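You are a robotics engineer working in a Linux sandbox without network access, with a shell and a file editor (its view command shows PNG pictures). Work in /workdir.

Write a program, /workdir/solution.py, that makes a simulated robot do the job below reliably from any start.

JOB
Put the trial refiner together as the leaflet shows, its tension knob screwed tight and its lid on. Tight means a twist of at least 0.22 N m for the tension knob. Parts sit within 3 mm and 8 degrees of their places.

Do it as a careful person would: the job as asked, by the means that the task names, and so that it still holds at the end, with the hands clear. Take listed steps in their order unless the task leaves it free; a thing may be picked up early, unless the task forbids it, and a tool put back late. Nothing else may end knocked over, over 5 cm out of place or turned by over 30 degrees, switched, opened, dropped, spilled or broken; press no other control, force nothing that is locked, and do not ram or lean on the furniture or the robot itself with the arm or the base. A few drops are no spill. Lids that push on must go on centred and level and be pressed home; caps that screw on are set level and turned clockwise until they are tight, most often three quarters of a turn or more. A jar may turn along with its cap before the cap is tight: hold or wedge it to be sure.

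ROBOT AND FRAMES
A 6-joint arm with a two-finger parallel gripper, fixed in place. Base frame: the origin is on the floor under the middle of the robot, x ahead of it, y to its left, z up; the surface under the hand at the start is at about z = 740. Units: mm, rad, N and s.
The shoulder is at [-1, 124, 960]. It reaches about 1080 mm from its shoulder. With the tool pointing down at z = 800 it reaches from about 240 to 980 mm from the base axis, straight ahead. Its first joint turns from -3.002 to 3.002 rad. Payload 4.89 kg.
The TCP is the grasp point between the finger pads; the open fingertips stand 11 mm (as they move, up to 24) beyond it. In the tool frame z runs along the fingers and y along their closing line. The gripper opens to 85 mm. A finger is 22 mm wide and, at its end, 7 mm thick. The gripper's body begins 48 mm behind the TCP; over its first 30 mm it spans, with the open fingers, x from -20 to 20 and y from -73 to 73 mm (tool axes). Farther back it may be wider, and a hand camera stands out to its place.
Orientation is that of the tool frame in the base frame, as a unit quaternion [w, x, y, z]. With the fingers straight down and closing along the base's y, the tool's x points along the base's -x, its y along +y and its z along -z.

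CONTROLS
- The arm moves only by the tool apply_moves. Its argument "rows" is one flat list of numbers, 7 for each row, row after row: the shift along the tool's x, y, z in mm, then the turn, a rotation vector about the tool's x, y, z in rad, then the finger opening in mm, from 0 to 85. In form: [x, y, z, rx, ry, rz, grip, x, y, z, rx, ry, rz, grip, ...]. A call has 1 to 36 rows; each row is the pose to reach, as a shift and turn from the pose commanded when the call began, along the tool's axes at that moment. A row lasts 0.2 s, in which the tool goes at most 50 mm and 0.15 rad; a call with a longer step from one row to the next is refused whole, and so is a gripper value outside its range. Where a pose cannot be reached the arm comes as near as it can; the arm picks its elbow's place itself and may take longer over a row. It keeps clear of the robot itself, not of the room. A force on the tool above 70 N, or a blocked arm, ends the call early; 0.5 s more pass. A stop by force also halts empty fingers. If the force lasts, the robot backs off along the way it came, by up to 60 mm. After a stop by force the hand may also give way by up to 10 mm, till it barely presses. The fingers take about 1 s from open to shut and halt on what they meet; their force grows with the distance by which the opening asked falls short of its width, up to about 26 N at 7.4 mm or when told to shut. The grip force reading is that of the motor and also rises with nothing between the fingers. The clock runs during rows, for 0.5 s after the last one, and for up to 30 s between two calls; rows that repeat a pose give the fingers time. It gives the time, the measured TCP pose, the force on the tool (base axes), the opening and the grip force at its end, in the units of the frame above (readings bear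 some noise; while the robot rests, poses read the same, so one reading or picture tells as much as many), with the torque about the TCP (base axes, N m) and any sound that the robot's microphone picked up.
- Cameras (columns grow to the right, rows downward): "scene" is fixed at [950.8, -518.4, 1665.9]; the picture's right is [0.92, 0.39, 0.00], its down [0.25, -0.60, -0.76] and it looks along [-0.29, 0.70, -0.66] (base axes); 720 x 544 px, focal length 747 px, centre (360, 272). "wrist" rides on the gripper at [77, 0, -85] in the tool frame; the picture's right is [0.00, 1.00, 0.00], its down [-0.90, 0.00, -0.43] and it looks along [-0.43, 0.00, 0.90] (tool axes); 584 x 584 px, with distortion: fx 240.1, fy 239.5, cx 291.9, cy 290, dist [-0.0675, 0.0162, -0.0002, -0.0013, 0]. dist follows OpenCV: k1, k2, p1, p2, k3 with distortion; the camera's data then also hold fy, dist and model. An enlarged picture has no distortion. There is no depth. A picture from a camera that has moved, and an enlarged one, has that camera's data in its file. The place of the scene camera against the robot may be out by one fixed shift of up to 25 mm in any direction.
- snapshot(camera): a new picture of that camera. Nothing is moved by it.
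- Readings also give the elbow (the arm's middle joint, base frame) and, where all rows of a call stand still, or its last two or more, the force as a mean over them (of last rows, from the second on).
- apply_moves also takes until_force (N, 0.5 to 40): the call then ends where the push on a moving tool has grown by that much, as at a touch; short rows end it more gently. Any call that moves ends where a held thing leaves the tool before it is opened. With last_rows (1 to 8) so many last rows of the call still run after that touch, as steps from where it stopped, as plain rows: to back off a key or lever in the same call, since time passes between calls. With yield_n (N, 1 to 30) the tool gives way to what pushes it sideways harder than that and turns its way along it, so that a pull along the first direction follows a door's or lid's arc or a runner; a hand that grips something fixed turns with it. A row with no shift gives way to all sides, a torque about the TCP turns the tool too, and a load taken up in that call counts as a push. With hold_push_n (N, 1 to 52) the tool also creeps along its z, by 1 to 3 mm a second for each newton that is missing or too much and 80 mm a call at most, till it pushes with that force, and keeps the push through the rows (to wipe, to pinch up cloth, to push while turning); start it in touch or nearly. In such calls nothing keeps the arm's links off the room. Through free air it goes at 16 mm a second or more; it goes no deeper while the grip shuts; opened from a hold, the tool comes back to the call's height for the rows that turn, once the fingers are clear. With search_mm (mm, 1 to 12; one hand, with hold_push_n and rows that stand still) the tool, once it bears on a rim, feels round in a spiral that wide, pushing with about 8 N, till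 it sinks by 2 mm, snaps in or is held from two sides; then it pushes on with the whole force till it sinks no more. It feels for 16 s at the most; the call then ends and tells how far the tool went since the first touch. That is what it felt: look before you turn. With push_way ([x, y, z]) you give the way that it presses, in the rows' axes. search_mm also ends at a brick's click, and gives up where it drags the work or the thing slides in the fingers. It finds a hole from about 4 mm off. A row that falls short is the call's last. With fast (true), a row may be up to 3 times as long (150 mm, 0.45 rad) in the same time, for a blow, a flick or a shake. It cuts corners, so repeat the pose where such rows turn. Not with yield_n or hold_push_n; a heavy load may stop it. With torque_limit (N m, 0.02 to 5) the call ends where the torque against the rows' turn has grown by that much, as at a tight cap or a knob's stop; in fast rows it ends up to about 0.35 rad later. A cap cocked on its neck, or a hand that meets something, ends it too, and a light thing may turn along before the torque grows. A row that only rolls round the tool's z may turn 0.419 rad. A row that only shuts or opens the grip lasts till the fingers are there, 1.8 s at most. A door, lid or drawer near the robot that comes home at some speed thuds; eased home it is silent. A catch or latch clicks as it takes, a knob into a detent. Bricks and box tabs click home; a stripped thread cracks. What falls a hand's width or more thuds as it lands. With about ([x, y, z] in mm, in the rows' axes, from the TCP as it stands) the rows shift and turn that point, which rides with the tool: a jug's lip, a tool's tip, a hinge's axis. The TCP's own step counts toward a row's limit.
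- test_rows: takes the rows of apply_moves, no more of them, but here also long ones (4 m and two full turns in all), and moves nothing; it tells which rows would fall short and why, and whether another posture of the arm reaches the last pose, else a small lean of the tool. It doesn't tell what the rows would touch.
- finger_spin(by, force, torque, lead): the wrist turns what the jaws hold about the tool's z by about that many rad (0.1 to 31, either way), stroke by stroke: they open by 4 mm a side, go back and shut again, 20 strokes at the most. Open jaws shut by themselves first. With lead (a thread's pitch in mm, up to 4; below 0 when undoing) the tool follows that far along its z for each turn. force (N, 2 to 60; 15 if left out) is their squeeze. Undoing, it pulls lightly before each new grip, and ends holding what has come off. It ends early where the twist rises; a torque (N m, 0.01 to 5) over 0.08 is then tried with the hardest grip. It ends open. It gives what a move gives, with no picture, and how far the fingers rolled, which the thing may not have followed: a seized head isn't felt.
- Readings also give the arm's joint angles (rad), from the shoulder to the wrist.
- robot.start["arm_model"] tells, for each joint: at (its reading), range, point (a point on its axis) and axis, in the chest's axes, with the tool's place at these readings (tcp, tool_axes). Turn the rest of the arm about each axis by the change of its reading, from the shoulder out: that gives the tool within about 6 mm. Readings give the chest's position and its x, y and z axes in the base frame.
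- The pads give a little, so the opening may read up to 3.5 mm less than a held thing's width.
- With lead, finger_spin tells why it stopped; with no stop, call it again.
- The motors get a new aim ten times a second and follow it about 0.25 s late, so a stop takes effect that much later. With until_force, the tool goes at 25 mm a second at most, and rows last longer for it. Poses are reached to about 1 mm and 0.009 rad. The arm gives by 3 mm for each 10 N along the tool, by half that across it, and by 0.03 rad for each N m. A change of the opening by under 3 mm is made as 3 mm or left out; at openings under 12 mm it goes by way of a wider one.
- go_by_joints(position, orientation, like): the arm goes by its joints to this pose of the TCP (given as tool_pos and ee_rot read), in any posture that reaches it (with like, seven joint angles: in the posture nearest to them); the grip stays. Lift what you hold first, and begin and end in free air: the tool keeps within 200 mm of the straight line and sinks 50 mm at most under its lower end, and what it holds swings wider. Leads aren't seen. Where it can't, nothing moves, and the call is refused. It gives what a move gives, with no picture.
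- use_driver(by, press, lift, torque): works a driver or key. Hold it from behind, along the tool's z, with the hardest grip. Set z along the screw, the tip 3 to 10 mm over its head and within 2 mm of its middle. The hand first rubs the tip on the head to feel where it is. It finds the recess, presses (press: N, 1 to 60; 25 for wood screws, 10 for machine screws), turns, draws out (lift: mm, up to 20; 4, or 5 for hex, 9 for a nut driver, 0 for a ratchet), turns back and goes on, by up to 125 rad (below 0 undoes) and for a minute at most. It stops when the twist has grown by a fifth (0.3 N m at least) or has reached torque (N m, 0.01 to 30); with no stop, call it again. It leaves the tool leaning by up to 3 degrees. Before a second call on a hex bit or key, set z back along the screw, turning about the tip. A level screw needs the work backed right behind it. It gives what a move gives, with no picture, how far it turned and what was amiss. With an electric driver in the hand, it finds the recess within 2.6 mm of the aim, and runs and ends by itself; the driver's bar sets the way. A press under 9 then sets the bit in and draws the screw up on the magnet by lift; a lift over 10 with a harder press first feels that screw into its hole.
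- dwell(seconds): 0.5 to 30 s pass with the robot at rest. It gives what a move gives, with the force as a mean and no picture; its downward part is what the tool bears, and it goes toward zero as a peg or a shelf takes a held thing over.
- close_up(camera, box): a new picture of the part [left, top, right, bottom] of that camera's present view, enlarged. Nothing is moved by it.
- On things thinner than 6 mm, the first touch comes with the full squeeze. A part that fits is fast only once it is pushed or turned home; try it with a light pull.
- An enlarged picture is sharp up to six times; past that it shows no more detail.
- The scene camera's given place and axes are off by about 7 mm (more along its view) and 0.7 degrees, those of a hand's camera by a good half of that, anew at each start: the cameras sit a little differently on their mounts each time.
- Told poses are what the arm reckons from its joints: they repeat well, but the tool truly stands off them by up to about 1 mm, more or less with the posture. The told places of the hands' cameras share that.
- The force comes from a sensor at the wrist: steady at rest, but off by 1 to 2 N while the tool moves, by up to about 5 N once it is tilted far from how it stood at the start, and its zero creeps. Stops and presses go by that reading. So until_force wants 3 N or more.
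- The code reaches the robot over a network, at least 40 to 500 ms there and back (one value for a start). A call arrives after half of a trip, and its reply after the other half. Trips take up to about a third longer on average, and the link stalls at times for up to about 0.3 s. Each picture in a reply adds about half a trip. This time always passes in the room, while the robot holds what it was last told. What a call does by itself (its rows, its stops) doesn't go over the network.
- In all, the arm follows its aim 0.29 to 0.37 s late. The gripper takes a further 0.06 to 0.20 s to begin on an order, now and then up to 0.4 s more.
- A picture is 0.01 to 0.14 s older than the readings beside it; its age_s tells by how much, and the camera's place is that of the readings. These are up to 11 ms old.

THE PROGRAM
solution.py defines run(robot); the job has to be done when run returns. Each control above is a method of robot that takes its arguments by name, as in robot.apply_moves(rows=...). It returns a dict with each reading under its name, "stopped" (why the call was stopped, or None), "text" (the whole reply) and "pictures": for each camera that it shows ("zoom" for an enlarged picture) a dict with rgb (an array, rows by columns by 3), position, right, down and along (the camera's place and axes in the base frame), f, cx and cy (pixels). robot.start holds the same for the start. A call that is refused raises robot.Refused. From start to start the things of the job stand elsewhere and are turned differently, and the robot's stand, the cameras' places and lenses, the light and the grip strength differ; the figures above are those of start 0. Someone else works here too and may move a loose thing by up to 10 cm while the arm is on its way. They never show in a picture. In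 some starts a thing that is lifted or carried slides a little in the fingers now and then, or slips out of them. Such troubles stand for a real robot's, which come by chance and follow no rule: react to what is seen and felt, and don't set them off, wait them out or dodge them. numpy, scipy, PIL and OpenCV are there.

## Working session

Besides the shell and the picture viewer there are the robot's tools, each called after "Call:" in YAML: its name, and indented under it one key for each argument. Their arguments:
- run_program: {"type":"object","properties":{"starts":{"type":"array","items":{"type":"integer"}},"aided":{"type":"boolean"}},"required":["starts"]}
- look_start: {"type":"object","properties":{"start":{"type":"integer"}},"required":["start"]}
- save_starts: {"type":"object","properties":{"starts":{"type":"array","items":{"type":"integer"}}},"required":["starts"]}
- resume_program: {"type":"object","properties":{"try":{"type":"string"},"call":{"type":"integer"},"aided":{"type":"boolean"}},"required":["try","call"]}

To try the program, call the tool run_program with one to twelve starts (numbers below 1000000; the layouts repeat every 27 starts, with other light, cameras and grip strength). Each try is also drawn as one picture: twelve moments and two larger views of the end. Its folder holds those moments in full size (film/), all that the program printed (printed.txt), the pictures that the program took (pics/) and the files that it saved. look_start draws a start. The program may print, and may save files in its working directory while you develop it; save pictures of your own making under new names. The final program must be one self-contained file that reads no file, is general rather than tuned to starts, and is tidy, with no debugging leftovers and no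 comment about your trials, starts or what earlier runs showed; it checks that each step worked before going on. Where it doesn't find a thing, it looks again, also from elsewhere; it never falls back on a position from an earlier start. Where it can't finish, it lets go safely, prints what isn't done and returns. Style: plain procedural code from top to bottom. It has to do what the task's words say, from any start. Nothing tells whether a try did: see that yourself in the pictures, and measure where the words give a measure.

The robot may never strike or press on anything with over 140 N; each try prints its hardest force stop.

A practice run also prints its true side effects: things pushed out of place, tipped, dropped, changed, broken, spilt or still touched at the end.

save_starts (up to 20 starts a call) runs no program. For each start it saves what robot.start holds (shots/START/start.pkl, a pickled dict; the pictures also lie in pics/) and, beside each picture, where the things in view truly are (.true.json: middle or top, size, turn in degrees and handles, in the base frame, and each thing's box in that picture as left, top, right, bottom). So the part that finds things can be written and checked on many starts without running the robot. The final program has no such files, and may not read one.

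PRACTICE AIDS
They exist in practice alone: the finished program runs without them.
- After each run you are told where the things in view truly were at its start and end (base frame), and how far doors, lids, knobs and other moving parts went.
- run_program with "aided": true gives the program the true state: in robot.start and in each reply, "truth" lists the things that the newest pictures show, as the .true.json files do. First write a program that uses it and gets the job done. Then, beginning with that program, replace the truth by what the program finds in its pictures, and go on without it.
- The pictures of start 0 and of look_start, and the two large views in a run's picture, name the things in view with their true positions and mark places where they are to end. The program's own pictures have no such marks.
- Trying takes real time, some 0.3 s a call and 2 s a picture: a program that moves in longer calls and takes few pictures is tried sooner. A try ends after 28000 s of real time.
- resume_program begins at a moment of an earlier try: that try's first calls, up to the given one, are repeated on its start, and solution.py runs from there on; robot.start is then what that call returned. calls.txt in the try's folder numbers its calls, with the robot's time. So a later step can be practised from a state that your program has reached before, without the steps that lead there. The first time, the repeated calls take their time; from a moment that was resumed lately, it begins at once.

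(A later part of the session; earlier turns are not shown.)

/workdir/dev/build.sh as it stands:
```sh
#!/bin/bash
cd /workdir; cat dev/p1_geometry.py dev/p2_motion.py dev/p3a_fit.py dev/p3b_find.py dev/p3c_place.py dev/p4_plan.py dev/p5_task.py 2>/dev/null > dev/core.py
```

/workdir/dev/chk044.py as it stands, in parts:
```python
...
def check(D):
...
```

```bash
cd /workdir
cat > dev/chk045.py <<'EOF'
from chk044 import check
check({
262:"488 539 829 -53|488 540 848 -72|488 539 835 13|488 539 847 127|515 504 850 -54|535 574 848 -52|461 575 850 -54|443 504 848 -52|488 540 863 -53|488 540 882 1|488 540 899 -12|488 540 894 -75|488 539 918 -12",
263:"531 -456 829 134|531 -456 848 -144|532 -457 835 -176|532 -456 847 -46|563 -488 850 133|490 -498 848 133|501 -425 850 133|573 -415 848 -45|531 -457 863 134|531 -455 883 -23|531 -456 899 127|531 -457 894 -151|531 -456 918 -119",
264:"516 552 829 -45|516 551 848 -67|517 552 835 -176|517 552 847 -45|549 519 850 133|474 510 848 134|484 584 850 -47|558 592 848 135|517 551 863 -45|517 551 882 -44|517 551 899 -10|517 552 894 -69|516 552 918 -5",
265:"591 441 829 -51|590 441 848 -158|591 442 835 90|590 442 847 122|616 403 850 -57|639 473 848 -58|565 480 850 -58|541 410 848 -56|590 441 863 -58|590 441 882 -158|590 441 899 -51|590 442 894 -66|591 441 918 162",
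266:"426 -515 829 -54|427 -515 848 -67|426 -515 835 -89|426 -516 847 -55|400 -479 850 124|475 -481 848 126|451 -552 850 124|379 -549 848 125|426 -516 862 -57|426 -515 882 -29|426 -515 899 -49|427 -515 894 -147|426 -515 918 10",
267:"376 441 829 135|377 440 848 -78|377 441 835 -168|376 441 847 128|405 406 850 -51|331 405 848 -53|349 477 850 -52|424 478 848 -52|376 442 862 -54|376 440 882 102|376 441 899 55|377 441 894 125|376 441 918 -109",
268:"509 549 829 -53|509 550 848 -53|509 549 835 90|509 549 847 -54|536 512 850 125|462 514 848 -53|484 584 850 126|558 584 848 -53|509 549 863 126|509 549 883 -32|508 549 900 28|509 550 894 23|509 549 919 74",
269:"484 343 829 -48|483 343 848 -70|484 344 835 -42|484 343 847 -49|514 308 850 131|529 384 848 -49|454 377 850 -50|441 305 848 -48|484 343 863 -49|483 344 882 -175|483 344 899 -50|484 344 894 -61|484 343 918 55",
270:"613 510 829 135|612 510 848 121|613 509 835 11|613 510 847 -44|645 479 850 134|654 552 848 -45|581 542 850 136|572 469 848 -43|614 509 863 136|613 509 882 -146|613 509 899 -171|613 509 894 -75|613 510 918 115",
271:"418 -414 829 -44|419 -413 848 -158|419 -414 835 -128|419 -414 847 -45|449 -445 850 134|462 -371 848 -45|387 -382 850 133|377 -455 848 134|417 -414 863 134|418 -414 883 -126|418 -414 900 71|419 -414 894 -150|418 -414 919 81",
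272:"552 -422 829 -127|552 -422 848 -156|552 -423 835 43|552 -422 847 -127|579 -386 850 -128|505 -387 848 -126|526 -458 850 52|601 -459 848 -126|552 -423 863 53|552 -422 882 44|551 -422 899 -10|552 -423 894 -157|552 -422 918 -145",
273:"672 -372 829 -135|672 -373 848 -142|671 -372 835 -103|672 -372 847 45|704 -340 850 -137|629 -330 848 45|640 -403 850 43|713 -414 848 45|672 -372 862 43|671 -372 882 66|671 -372 899 -30|672 -373 894 45|672 -372 918 174",
274:"759 -75 829 -97|759 -75 848 -107|759 -75 835 -61|759 -75 847 -97|754 -119 850 81|701 -68 848 -98|765 -30 850 -99|819 -83 848 -98|759 -76 863 -97|759 -75 882 11|759 -74 899 -171|759 -75 894 -105|759 -75 918 -60",
276:"509 460 829 -44|509 460 848 -74|509 460 835 -119|509 460 847 -44|541 430 850 -45|551 503 848 -44|478 491 850 -45|468 419 848 -44|508 460 863 -44|509 460 882 -88|509 460 899 -126|510 461 894 -152|509 460 918 122",
})
EOF
cd dev; python3 chk045.py; cd ..; cat dev/hook.py; cat dev/rp.py; cat dev/mkres.py; cat dev/mk.sh; ls runs/045_start265/pics | tail -12; tail -60 runs/045_start265/calls.txt | tr '\n' ';'
```

```text
262 worst 2.5 mm (wiper)  worst 1 deg (wiper) dru 1.0 sea 0.0 car 0.0 rol 0.9 wip 0.8 rol 0.1 wip 2.5 blo 1.0 spr 1.0 col 1.0 lid 1.0 kno 0.0
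263 worst 1.9 mm (roller)  worst 1 deg (wiper) dru 0.0 sea 1.4 car 1.0 rol 0.8 wip 1.8 rol 1.9 wip 0.7 blo 1.0 spr 1.4 col 0.0 lid 1.0 kno 0.0
264 worst 1.9 mm (wiper)  worst 2 deg (roller) dru 1.0 sea 1.0 car 1.0 rol 1.7 wip 0.1 rol 0.3 wip 1.9 blo 1.4 spr 1.4 col 1.4 lid 1.0 kno 0.0
265 worst 7.4 mm (wiper)  worst 7 deg (wiper) dru 1.0 sea 1.0 car 1.4 rol 4.5 wip 5.7 rol 4.6 wip 7.4 blo 1.0 spr 1.0 col 1.0 lid 1.4 kno 0.0
266 worst 1.6 mm (roller)  worst 3 deg (block) dru 1.0 sea 0.0 car 1.0 rol 0.6 wip 1.3 rol 1.6 wip 1.3 blo 1.4 spr 0.0 col 0.0 lid 1.0 kno 0.0
267 worst 7.8 mm (wiper)  worst 9 deg (block) dru 1.4 sea 1.0 car 0.0 rol 4.3 wip 6.7 rol 6.4 wip 7.8 blo 1.4 spr 1.0 col 0.0 lid 1.0 kno 0.0
268 worst 2.3 mm (roller)  worst 2 deg (roller) dru 1.0 sea 0.0 car 0.0 rol 1.1 wip 0.8 rol 2.3 wip 1.8 blo 0.0 spr 1.0 col 1.4 lid 1.0 kno 1.0
269 worst 2.0 mm (wiper)  worst 2 deg (roller) dru 1.0 sea 1.0 car 0.0 rol 1.6 wip 1.6 rol 0.6 wip 2.0 blo 0.0 spr 1.4 col 1.4 lid 1.0 kno 0.0
270 worst 1.4 mm (block)  worst 2 deg (wiper) dru 1.0 sea 1.0 car 0.0 rol 0.8 wip 0.9 rol 0.3 wip 1.3 blo 1.4 spr 1.0 col 1.0 lid 1.0 kno 0.0
271 worst 2.8 mm (wiper)  worst 3 deg (roller) dru 1.4 sea 1.0 car 1.0 rol 1.4 wip 2.8 rol 1.6 wip 1.7 blo 1.0 spr 1.0 col 1.0 lid 1.0 kno 1.0
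272 worst 2.1 mm (wiper)  worst 1 deg (wiper) dru 0.0 sea 1.0 car 0.0 rol 0.1 wip 0.8 rol 1.1 wip 2.1 blo 1.0 spr 0.0 col 1.0 lid 1.0 kno 0.0
273 worst 1.1 mm (wiper)  worst 2 deg (roller) dru 1.0 sea 1.0 car 0.0 rol 0.3 wip 1.1 rol 0.8 wip 0.9 blo 1.0 spr 1.0 col 1.0 lid 1.0 kno 0.0
274 worst 1.4 mm (wiper)  worst 2 deg (roller) dru 0.0 sea 0.0 car 0.0 rol 0.8 wip 0.9 rol 0.6 wip 1.4 blo 1.0 spr 0.0 col 1.0 lid 0.0 kno 0.0
276 worst 1.7 mm (wiper)  worst 1 deg (roller) dru 0.0 sea 0.0 car 0.0 rol 1.3 wip 0.9 rol 1.4 wip 1.7 blo 1.0 spr 0.0 col 0.0 lid 1.4 kno 0.0


# ---- dev only
import pickle, time, traceback
np.set_printoptions(precision=1, suppress=True, linewidth=200)
H = dict(truth=[], pics=[], states=[], out=open('log.txt', 'w'), t0=time.time(), n=0)
def note(*a):
    print('%4d %4.0f' % (H['n'], S['reply']['clock']), *a, file=H['out'], flush=True)
def tru(kind, p):
    c = [t for t in H['truth'] if t['name'].split()[-1] == kind]
    if not c: return '-'
    t = min(c, key=lambda t: norm(np.array(t['centre']) - p[:3, 3]))
    ax = 2 if kind in ('wiper', 'roller') and abs(p[2, 2]) < .7 else 0
    per = {'carrier': 180, 'block': 180, 'knob': 60, 'wiper': 180, 'roller': 180, 'base': 180}.get(kind, 1e-3)
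    dy = (np.degrees(heading(p[:, ax])) - t['yaw'] + 30 * (kind == 'knob') + per / 2) % per - per / 2
    return 'err %s dyaw %.0f tilt %.0f/%d' % (p[:3, 3] - t['centre'], dy, np.degrees(np.arccos(np.clip(p[2, 2], -1, 1))), t['tilt'])
class Spy:
    def __init__(self, r): self.r = r; self.start = r.start; self.Refused = r.Refused
    def __getattr__(self, name):
        def call(**k):
            H['n'] += 1
            r = getattr(self.r, name)(**k)
            if r.get('pictures') and r.get('truth'): H['truth'] = r['truth']
            if r.get('stopped'): note('   stop', name, r['stopped'].split('; the comm')[0].replace('the force on the tool changed by as much as was asked', 'guard')[:150], r['tool_pos'], r['ft_force'], r['grip_width'])
            for l in r['text'].split('\n'):
                if 'sound' in l or 'heard' in l or 'short' in l or 'search' in l or 'felt' in l: note('   text', l[:160])
            return r
        return call
def wrap(name, after):
    f = globals()[name]
    def g(*a, **k):
        r = f(*a, **k); after(r, *a, **k); return r
    globals()[name] = g
def keep(r, *a):
    import sys
    st = [f.name for f in traceback.extract_stack() if f.name not in ('g', 'keep', 'view', 'run', 'fit_part', 'close_views')]
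    H['pics'].append(dict({k: v for k, v in r.items() if k not in ('rgb', 'tone', 'looks')}, truth=H['truth'], label=st[-1], n=H['n'], tool=S['tool'], width=S['width'],
                          state=pickle.dumps({k: v for k, v in S.items() if k not in ('robot', 'reply')})))
wrap('look', keep)
wrap('measure_base', lambda r: note('base', tru('base', S['base']), 'mount', as_row(S['mount'])[:3], np.degrees(as_row(S['mount'])[3:])))
wrap('feel_platter', lambda r: note('felt %.1f' % (r - S['base'][2, 3]), 'mount', as_row(S['mount'])[:3]))
wrap('survey', lambda r, *a: note('survey', *['%s(%d,%d)' % (k, *p[:2, 3]) for k, p in S['fixtures'] + S['loose']]))
wrap('measure', lambda r, k, g: note(k, 'measured', r and '%.2f %s moved %d' % (r[2], tru(k, r[0]), norm((r[0] - g)[:2, 3]))))
wrap('plan_move', lambda r, k, *a: note('  plan', r and 'seats=%d cost %.1f lean %.0f' % (r['seats'], r['cost'], np.degrees(np.arccos(-r['take'][2, 2])))))
wrap('grasp', lambda r, *a: note('  picked', S['width']))
_regauge = regauge
def regauge(m):
    before = S['held']['held']; _regauge(m); d = S['held']['held']
    note('  in hand', (d - before)[:3, 3], np.degrees(as_row(d @ inv(before))[3:]), tru(S['held']['kind'], S['tool'] @ d))
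wrap('follow_carrier', lambda r, g: note('  follow %.1f' % np.degrees(heading((inv(S['base']) @ fitted('carrier')[0])[:, 0])), tru('carrier', fitted('carrier')[0]), *['%s %d' % (t['name'][-7:], t['yaw']) for t in H['truth'] if len(S['fitted']) > 10 and t['name'][-4:] in ('knob', 'rier', 'base')]))
wrap('twist_home', lambda r: note('  twist %.2f' % r))
wrap('is_seated', lambda r, k, l: r or note('NOT SEATED', k))
wrap('press', lambda r, k: note('  pressed', k))
wrap('lower', lambda r, g, *a, **k: note('  lowered to %.1f' % height_over(g)))
wrap('put_down', lambda r, g: note('  put down at %.1f' % (S['tool'] - g)[2, 3]))
wrap('push', lambda r, *a, **k: note('  pushed %.1f' % (S['tool'][2, 3] - S['base'][2, 3]), k, S['reply']['ft_force']))
wrap('measure_on_refiner', lambda r, k, s, *a: note('  seen', k, *(['%.2f' % r[2], (r[0] - s)[:3, 3], np.degrees(as_row(inv(s) @ r[0])[3:])] if r else ['NONE']), '| seat', tru(k, s)))
_recover = recover
def recover(*a):
    note('TROUBLE', traceback.format_exc().strip().split('\n')[-1][:200]); return _recover(*a)
_run = run
def run(robot):
    try: _run(Spy(robot))
    except Exception: note(traceback.format_exc()); print(traceback.format_exc()[-300:])
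    finally:
        note('end; real %.0f s, cpu %.0f s' % (time.time() - H['t0'], time.process_time())); pickle.dump(H['pics'], open('pics.pkl', 'wb'))
wrap('plan_drag', lambda r, k, *a: note('  drag plan', k, r and (r[0][:3, 2], r[1])))
import sys; sys.path.insert(0,'/workdir/dev')
from core import *
import pickle,glob,time
np.set_printoptions(precision=2,suppress=True,linewidth=190)
def load(run):
    run=glob.glob('/workdir/runs/'+run)[0]; P=pickle.load(open(run+'/pics.pkl','rb')); files=sorted(glob.glob(run+'/pics/*zoom.png'),key=lambda f:int(f.split('/')[-1].split('_')[0]))
    for p,f in zip(P,files[len(files)-len(P):]): p['file']=f
    return P
def use(p):
    S.update(pickle.loads(p['state'])); p=dict(p); p['rgb']=cv2.imread(p['file'])[:,:,::-1].copy(); p['tone']=np.sqrt(p['rgb'].astype(np.float32)+10); return p
def truth(p,kind,near):
    c=[t for t in p['truth'] if t['name'].split()[-1]==kind]
    return min(c,key=lambda t:norm(t['centre']-near)) if c else None
def draw(p,items,size=380,txt='',zoom=None):
    im=p['rgb'][:,:,::-1].copy(); c,h=np.array([292,292.]),292
    if zoom is not None: c=pixels(p,zoom[0]); h=zoom[1]*p['f']/put(inv(p['pose']),zoom[0])[2]
    k=size/2/h; im=cv2.warpAffine(im,np.array([[k,0,size/2-k*c[0]],[0,k,size/2-k*c[1]]]),(size,size))
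    for (shape,T),col in zip(items,[(0,255,0),(0,0,255),(255,0,255),(255,255,0)]*5):
        pts,_=visible_edges(dict(p,hand=[]),shape,T,())
        for u in (pixels(p,put(T,pts))-c)*k+size/2: cv2.circle(im,(int(u[0]*8),int(u[1]*8)),6,col,-1,cv2.LINE_AA,3)
    cv2.putText(im,txt,(3,12),0,0.45,(0,255,255)); return im
def sheet(tiles,cols=4):
    tiles=tiles+[tiles[0]*0]*(-len(tiles)%cols); cv2.imwrite('/tmp/m.png',np.vstack([np.hstack(tiles[i:i+cols]) for i in range(0,len(tiles),cols)]))
# mkres.py RUN N 'code': solution.py that restores the state of the last picture up to call N and runs code
import sys,pickle,base64,subprocess
run,n,code=sys.argv[1],int(sys.argv[2]),sys.argv[3]
subprocess.run('/workdir/dev/build.sh')
p=[p for p in pickle.load(open('/workdir/runs/%s/pics.pkl'%run,'rb')) if p['n']<=n][-1]; print(p['n'],p['label'])
body='\n'.join('    '+l for l in code.split('\n'))
open('/workdir/solution.py','w').write(open('/workdir/dev/core.py').read()+'''
import pickle, base64
def run(robot):
    S.update(put_back=False, twist=0.0, disturbed=set(), missed=np.eye(4)); S.update(pickle.loads(base64.b64decode(%r)), robot=robot); H['n'] = %d
    robot.start['pictures']['wrist'] = dict(f=240.1, cx=291.9, cy=290., dist=[-0.0675]) | robot.start['pictures'].get('wrist', {})
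    read(robot.start)
%s
'''%(base64.b64encode(p['state']),n,body)+open('/workdir/dev/hook.py').read())
#!/bin/bash
cd /workdir; dev/build.sh; cat dev/core.py dev/hook.py > solution.py; python3 -m pyflakes dev/core.py 2>/dev/null; python3 -c "import ast;ast.parse(open('solution.py').read())"; wc -l dev/core.py
403_zoom.json
403_zoom.png
405_zoom.json
405_zoom.png
408_zoom.json
408_zoom.png
415_zoom.json
415_zoom.png
424_zoom.json
424_zoom.png
426_zoom.json
426_zoom.png
315 762.1 s apply_moves;316 763.5 s apply_moves;317 763.7 s close_up;318 765.9 s apply_moves;319 768.2 s apply_moves;320 770.7 s apply_moves;321 823.9 s finger_spin;322 880.0 s finger_spin;323 935.4 s finger_spin;324 950.0 s finger_spin;325 953.0 s apply_moves;326 955.3 s apply_moves;327 956.5 s apply_moves;328 957.7 s apply_moves;329 958.9 s apply_moves;330 960.1 s apply_moves;331 961.3 s apply_moves;332 962.6 s apply_moves;333 963.8 s apply_moves;334 965.0 s apply_moves;335 966.2 s apply_moves;336 967.4 s apply_moves;337 968.6 s apply_moves;338 969.9 s apply_moves;339 971.1 s apply_moves;340 973.1 s apply_moves;341 974.9 s apply_moves;342 977.4 s apply_moves;343 979.6 s apply_moves;344 979.8 s close_up;345 984.2 s apply_moves;346 984.4 s close_up;347 990.2 s apply_moves;348 990.4 s close_up;349 994.8 s apply_moves;350 995.0 s close_up;351 1000.1 s apply_moves;352 1000.3 s close_up;353 1005.0 s apply_moves;354 1005.2 s close_up;355 1007.6 s apply_moves;356 1011.9 s apply_moves;357 1012.0 s close_up;358 1015.1 s apply_moves;359 1017.1 s apply_moves;360 1019.1 s apply_moves;361 1021.6 s apply_moves;362 1024.3 s apply_moves;363 1025.7 s apply_moves;364 1025.9 s close_up;365 1028.0 s apply_moves;366 1034.1 s apply_moves;367 1036.5 s apply_moves;368 1039.2 s apply_moves;369 1041.2 s apply_moves;370 1044.1 s apply_moves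;371 1046.1 s apply_moves;372 1046.3 s close_up;373 1050.7 s apply_moves;374 1050.9 s close_up;
```

View /workdir/runs/046_start275/film.png

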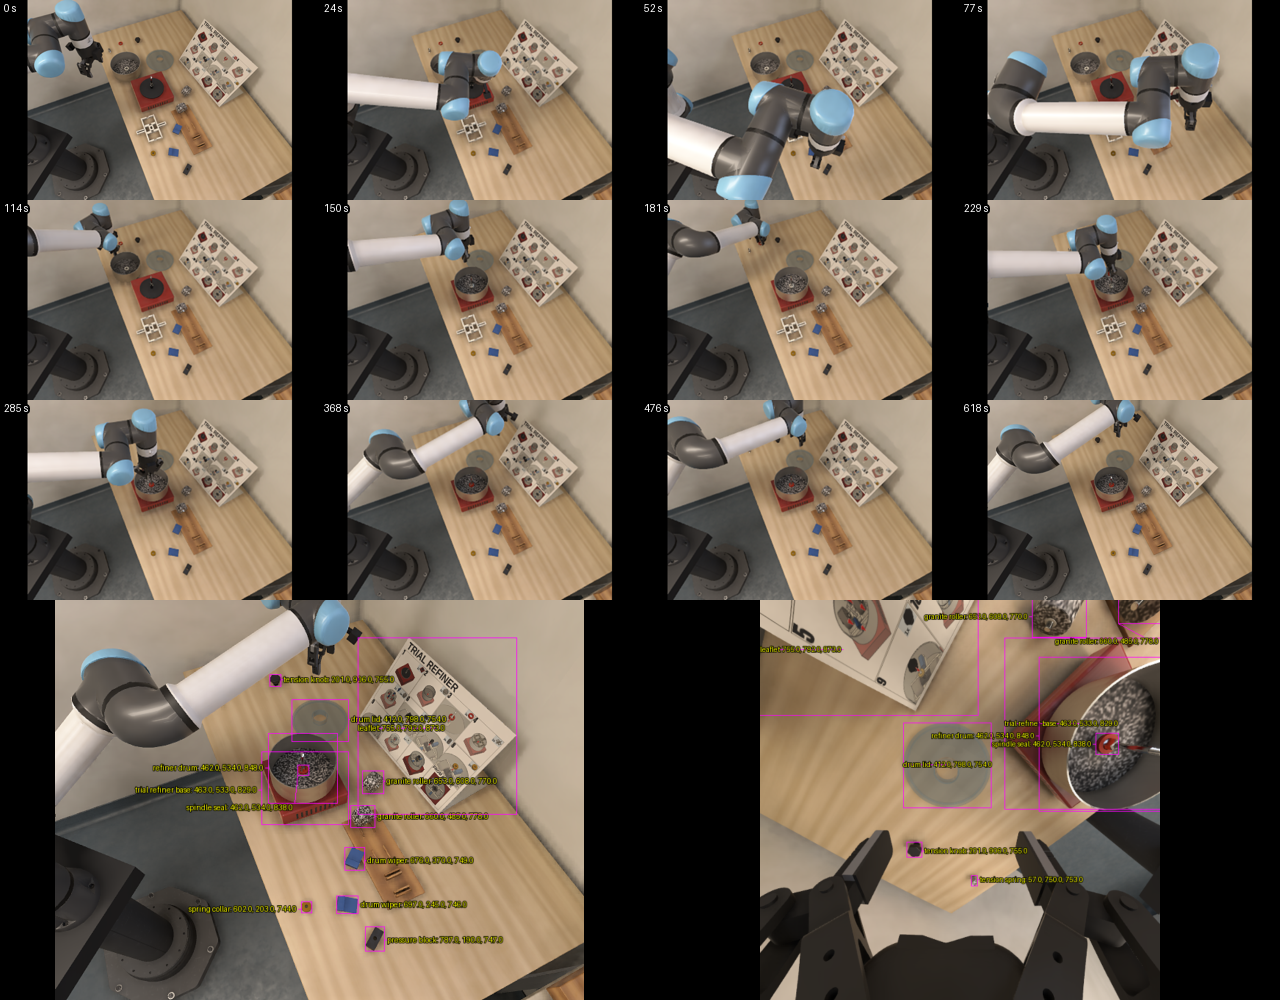

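```bash
cd /workdir; sed -n 85,135p runs/046_start275/calls.txt | tr '\n' ';'; echo; ls runs/046_start275/pics | grep png | tr '\n' ' '; echo; ls runs/046_start275/film; echo; ls runs/045_start265/pics | grep png | tail -16 | tr '\n' ' '; echo; ls runs/045_start267/pics | grep png | tail -26 | tr '\n' ' '; echo; tail -110 runs/045_start267/calls.txt | tr '\n' ';' | sed 's/apply_moves/m/g'; cat runs/045_start265/pics/403_zoom.json
```

```text
85 200.6 s apply_moves;86 200.8 s close_up;87 205.7 s apply_moves;88 205.9 s close_up;89 208.9 s apply_moves;90 213.4 s apply_moves;91 213.6 s close_up;92 216.6 s apply_moves;93 218.6 s apply_moves;94 220.6 s apply_moves;95 224.2 s apply_moves;96 227.6 s apply_moves;97 229.0 s apply_moves;98 229.1 s close_up;99 231.4 s apply_moves;100 238.7 s apply_moves;101 240.4 s apply_moves;102 243.3 s apply_moves;103 246.1 s apply_moves;104 248.5 s apply_moves;105 248.7 s close_up;106 253.1 s apply_moves;107 253.2 s close_up;108 256.5 s apply_moves;109 256.7 s close_up;110 261.4 s apply_moves;111 261.5 s close_up;112 264.9 s apply_moves;113 267.6 s apply_moves;114 267.7 s close_up;115 271.0 s apply_moves;116 273.0 s apply_moves;117 275.0 s apply_moves;118 277.6 s apply_moves;119 279.4 s apply_moves;120 281.0 s apply_moves;121 283.0 s apply_moves;122 285.4 s apply_moves;123 290.0 s apply_moves;124 291.8 s apply_moves;125 294.4 s apply_moves;126 294.5 s close_up;127 298.9 s apply_moves;128 299.1 s close_up;129 305.7 s apply_moves;130 305.8 s close_up;131 309.0 s apply_moves;132 309.2 s close_up;133 312.4 s apply_moves;134 312.6 s close_up;135 315.8 s apply_moves;
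000_scene.png 000_wrist.png 002_scene.png 004_zoom.png 007_zoom.png 009_zoom.png 013_zoom.png 015_zoom.png 019_zoom.png 021_zoom.png 034_zoom.png 037_zoom.png 039_zoom.png 042_zoom.png 044_zoom.png 047_zoom.png 049_zoom.png 052_zoom.png 055_zoom.png 058_zoom.png 060_zoom.png 066_zoom.png 075_zoom.png 085_zoom.png 088_zoom.png 090_zoom.png 093_zoom.png 096_zoom.png 109_zoom.png 112_zoom.png 115_zoom.png 124_zoom.png 132_zoom.png 134_zoom.png 137_zoom.png 139_zoom.png 142_zoom.png 156_zoom.png 158_zoom.png 161_zoom.png 163_zoom.png 165_zoom.png 167_zoom.png 169_zoom.png 171_zoom.png 174_zoom.png 176_zoom.png 179_zoom.png 182_zoom.png 186_zoom.png 188_zoom.png 190_zoom.png 194_zoom.png 197_zoom.png 200_zoom.png 202_zoom.png 204_zoom.png 206_zoom.png 208_zoom.png 210_zoom.png 212_zoom.png 215_zoom.png 217_zoom.png 220_zoom.png 223_zoom.png 225_zoom.png 228_zoom.png 231_zoom.png 233_zoom.png 235_zoom.png 237_zoom.png 239_zoom.png 241_zoom.png 243_zoom.png 245_zoom.png 248_zoom.png 250_zoom.png 253_zoom.png 255_zoom.png 259_zoom.png 262_zoom.png 
00_0s.png
01_24s.png
02_52s.png
03_77s.png
04_114s.png
05_150s.png
06_181s.png
07_229s.png
08_285s.png
09_368s.png
10_476s.png
11_618s.png

346_zoom.png 349_zoom.png 351_zoom.png 353_zoom.png 356_zoom.png 363_zoom.png 394_zoom.png 396_zoom.png 399_zoom.png 401_zoom.png 403_zoom.png 405_zoom.png 408_zoom.png 415_zoom.png 424_zoom.png 426_zoom.png 
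348_zoom.png 355_zoom.png 387_zoom.png 390_zoom.png 392_zoom.png 394_zoom.png 406_zoom.png 408_zoom.png 421_zoom.png 423_zoom.png 435_zoom.png 437_zoom.png 450_zoom.png 452_zoom.png 464_zoom.png 467_zoom.png 479_zoom.png 481_zoom.png 494_zoom.png 496_zoom.png 506_zoom.png 508_zoom.png 511_zoom.png 518_zoom.png 528_zoom.png 530_zoom.png 
366 1002.9 s m;367 1007.2 s m;368 1008.5 s m;369 1011.3 s m;370 1011.4 s close_up;371 1015.8 s m;372 1015.9 s close_up;373 1020.5 s m;374 1022.2 s m;375 1023.8 s m;376 1027.3 s m;377 1029.9 s m;378 1031.4 s m;379 1033.2 s m;380 1034.5 s m;381 1038.9 s m;382 1040.2 s m;383 1042.8 s m;384 1042.9 s close_up;385 1047.3 s m;386 1047.4 s close_up;387 1052.0 s m;388 1054.0 s m;389 1055.5 s m;390 1059.0 s m;391 1061.6 s m;392 1063.2 s m;393 1065.1 s m;394 1066.5 s m;395 1070.8 s m;396 1072.2 s m;397 1074.9 s m;398 1075.1 s close_up;399 1079.4 s m;400 1079.5 s close_up;401 1084.2 s m;402 1085.9 s m;403 1087.5 s m;404 1091.0 s m;405 1093.6 s m;406 1095.1 s m;407 1096.9 s m;408 1098.2 s m;409 1102.6 s m;410 1103.9 s m;411 1106.7 s m;412 1106.8 s close_up;413 1111.1 s m;414 1111.3 s close_up;415 1115.9 s m;416 1117.6 s m;417 1119.2 s m;418 1122.7 s m;419 1125.3 s m;420 1126.8 s m;421 1128.6 s m;422 1129.9 s m;423 1134.3 s m;424 1135.7 s m;425 1138.4 s m;426 1138.5 s close_up;427 1142.9 s m;428 1143.0 s close_up;429 1147.5 s m;430 1149.2 s m;431 1150.8 s m;432 1154.3 s m;433 1156.9 s m;434 1158.4 s m;435 1160.4 s m;436 1161.7 s m;437 1166.1 s m;438 1167.4 s m;439 1170.2 s m;440 1170.3 s close_up;441 1174.7 s m;442 1174.8 s close_up;443 1179.2 s m;444 1181.0 s m;445 1182.5 s m;446 1186.0 s m;447 1188.6 s m;448 1190.1 s m;449 1192.1 s m;450 1196.7 s m;451 1199.5 s m;452 1199.6 s close_up;453 1204.3 s m;454 1204.4 s close_up;455 1206.7 s m;456 1210.9 s m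;457 1211.1 s close_up;458 1213.8 s m;459 1215.9 s m;460 1217.9 s m;461 1220.6 s m;462 1224.2 s m;463 1225.5 s m;464 1225.6 s close_up;465 1227.7 s m;466 1233.2 s m;467 1242.3 s m;468 1244.6 s m;469 1247.2 s m;470 1249.2 s m;471 1251.8 s m;472 1253.7 s m;473 1253.9 s close_up;474 1258.2 s m;475 1258.3 s close_up;{"position": [468.2, 626.7, 1078.7], "right": [-0.726, 0.6877, 0.0004], "down": [0.621, 0.6556, 0.4296], "along": [0.2952, 0.3121, -0.903], "f": 475.4, "cx": 291.5, "cy": 402.4, "age_s": 0.027}
```

```bash
cd /workdir; python3 - <<'EOF'
from PIL import Image, ImageDraw
def sheet(items,out,cols,sz=380):
    W=Image.new('RGB',(cols*sz,-(-len(items)//cols)*sz))
    for k,(r,n) in enumerate(items):
        im=Image.open(f'runs/{r}/pics/{n:03d}_zoom.png').convert('RGB').resize((sz,sz)); ImageDraw.Draw(im).text((5,5),f'{r} {n}',fill=(255,255,0)); W.paste(im,(k%cols*sz,k//cols*sz))
    W.save(out)
sheet([('045_start265',n) for n in (394,396,399,401,403,405,424,426)]+[('045_start267',n) for n in (392,394,406,408,421,423,494,496)],'dev/askew.png',4)
sheet([('046_start275',n) for n in (132,134,137,139,142,156,158,161)],'dev/drop275.png',4)
EOF
```

```text
(no output)
```

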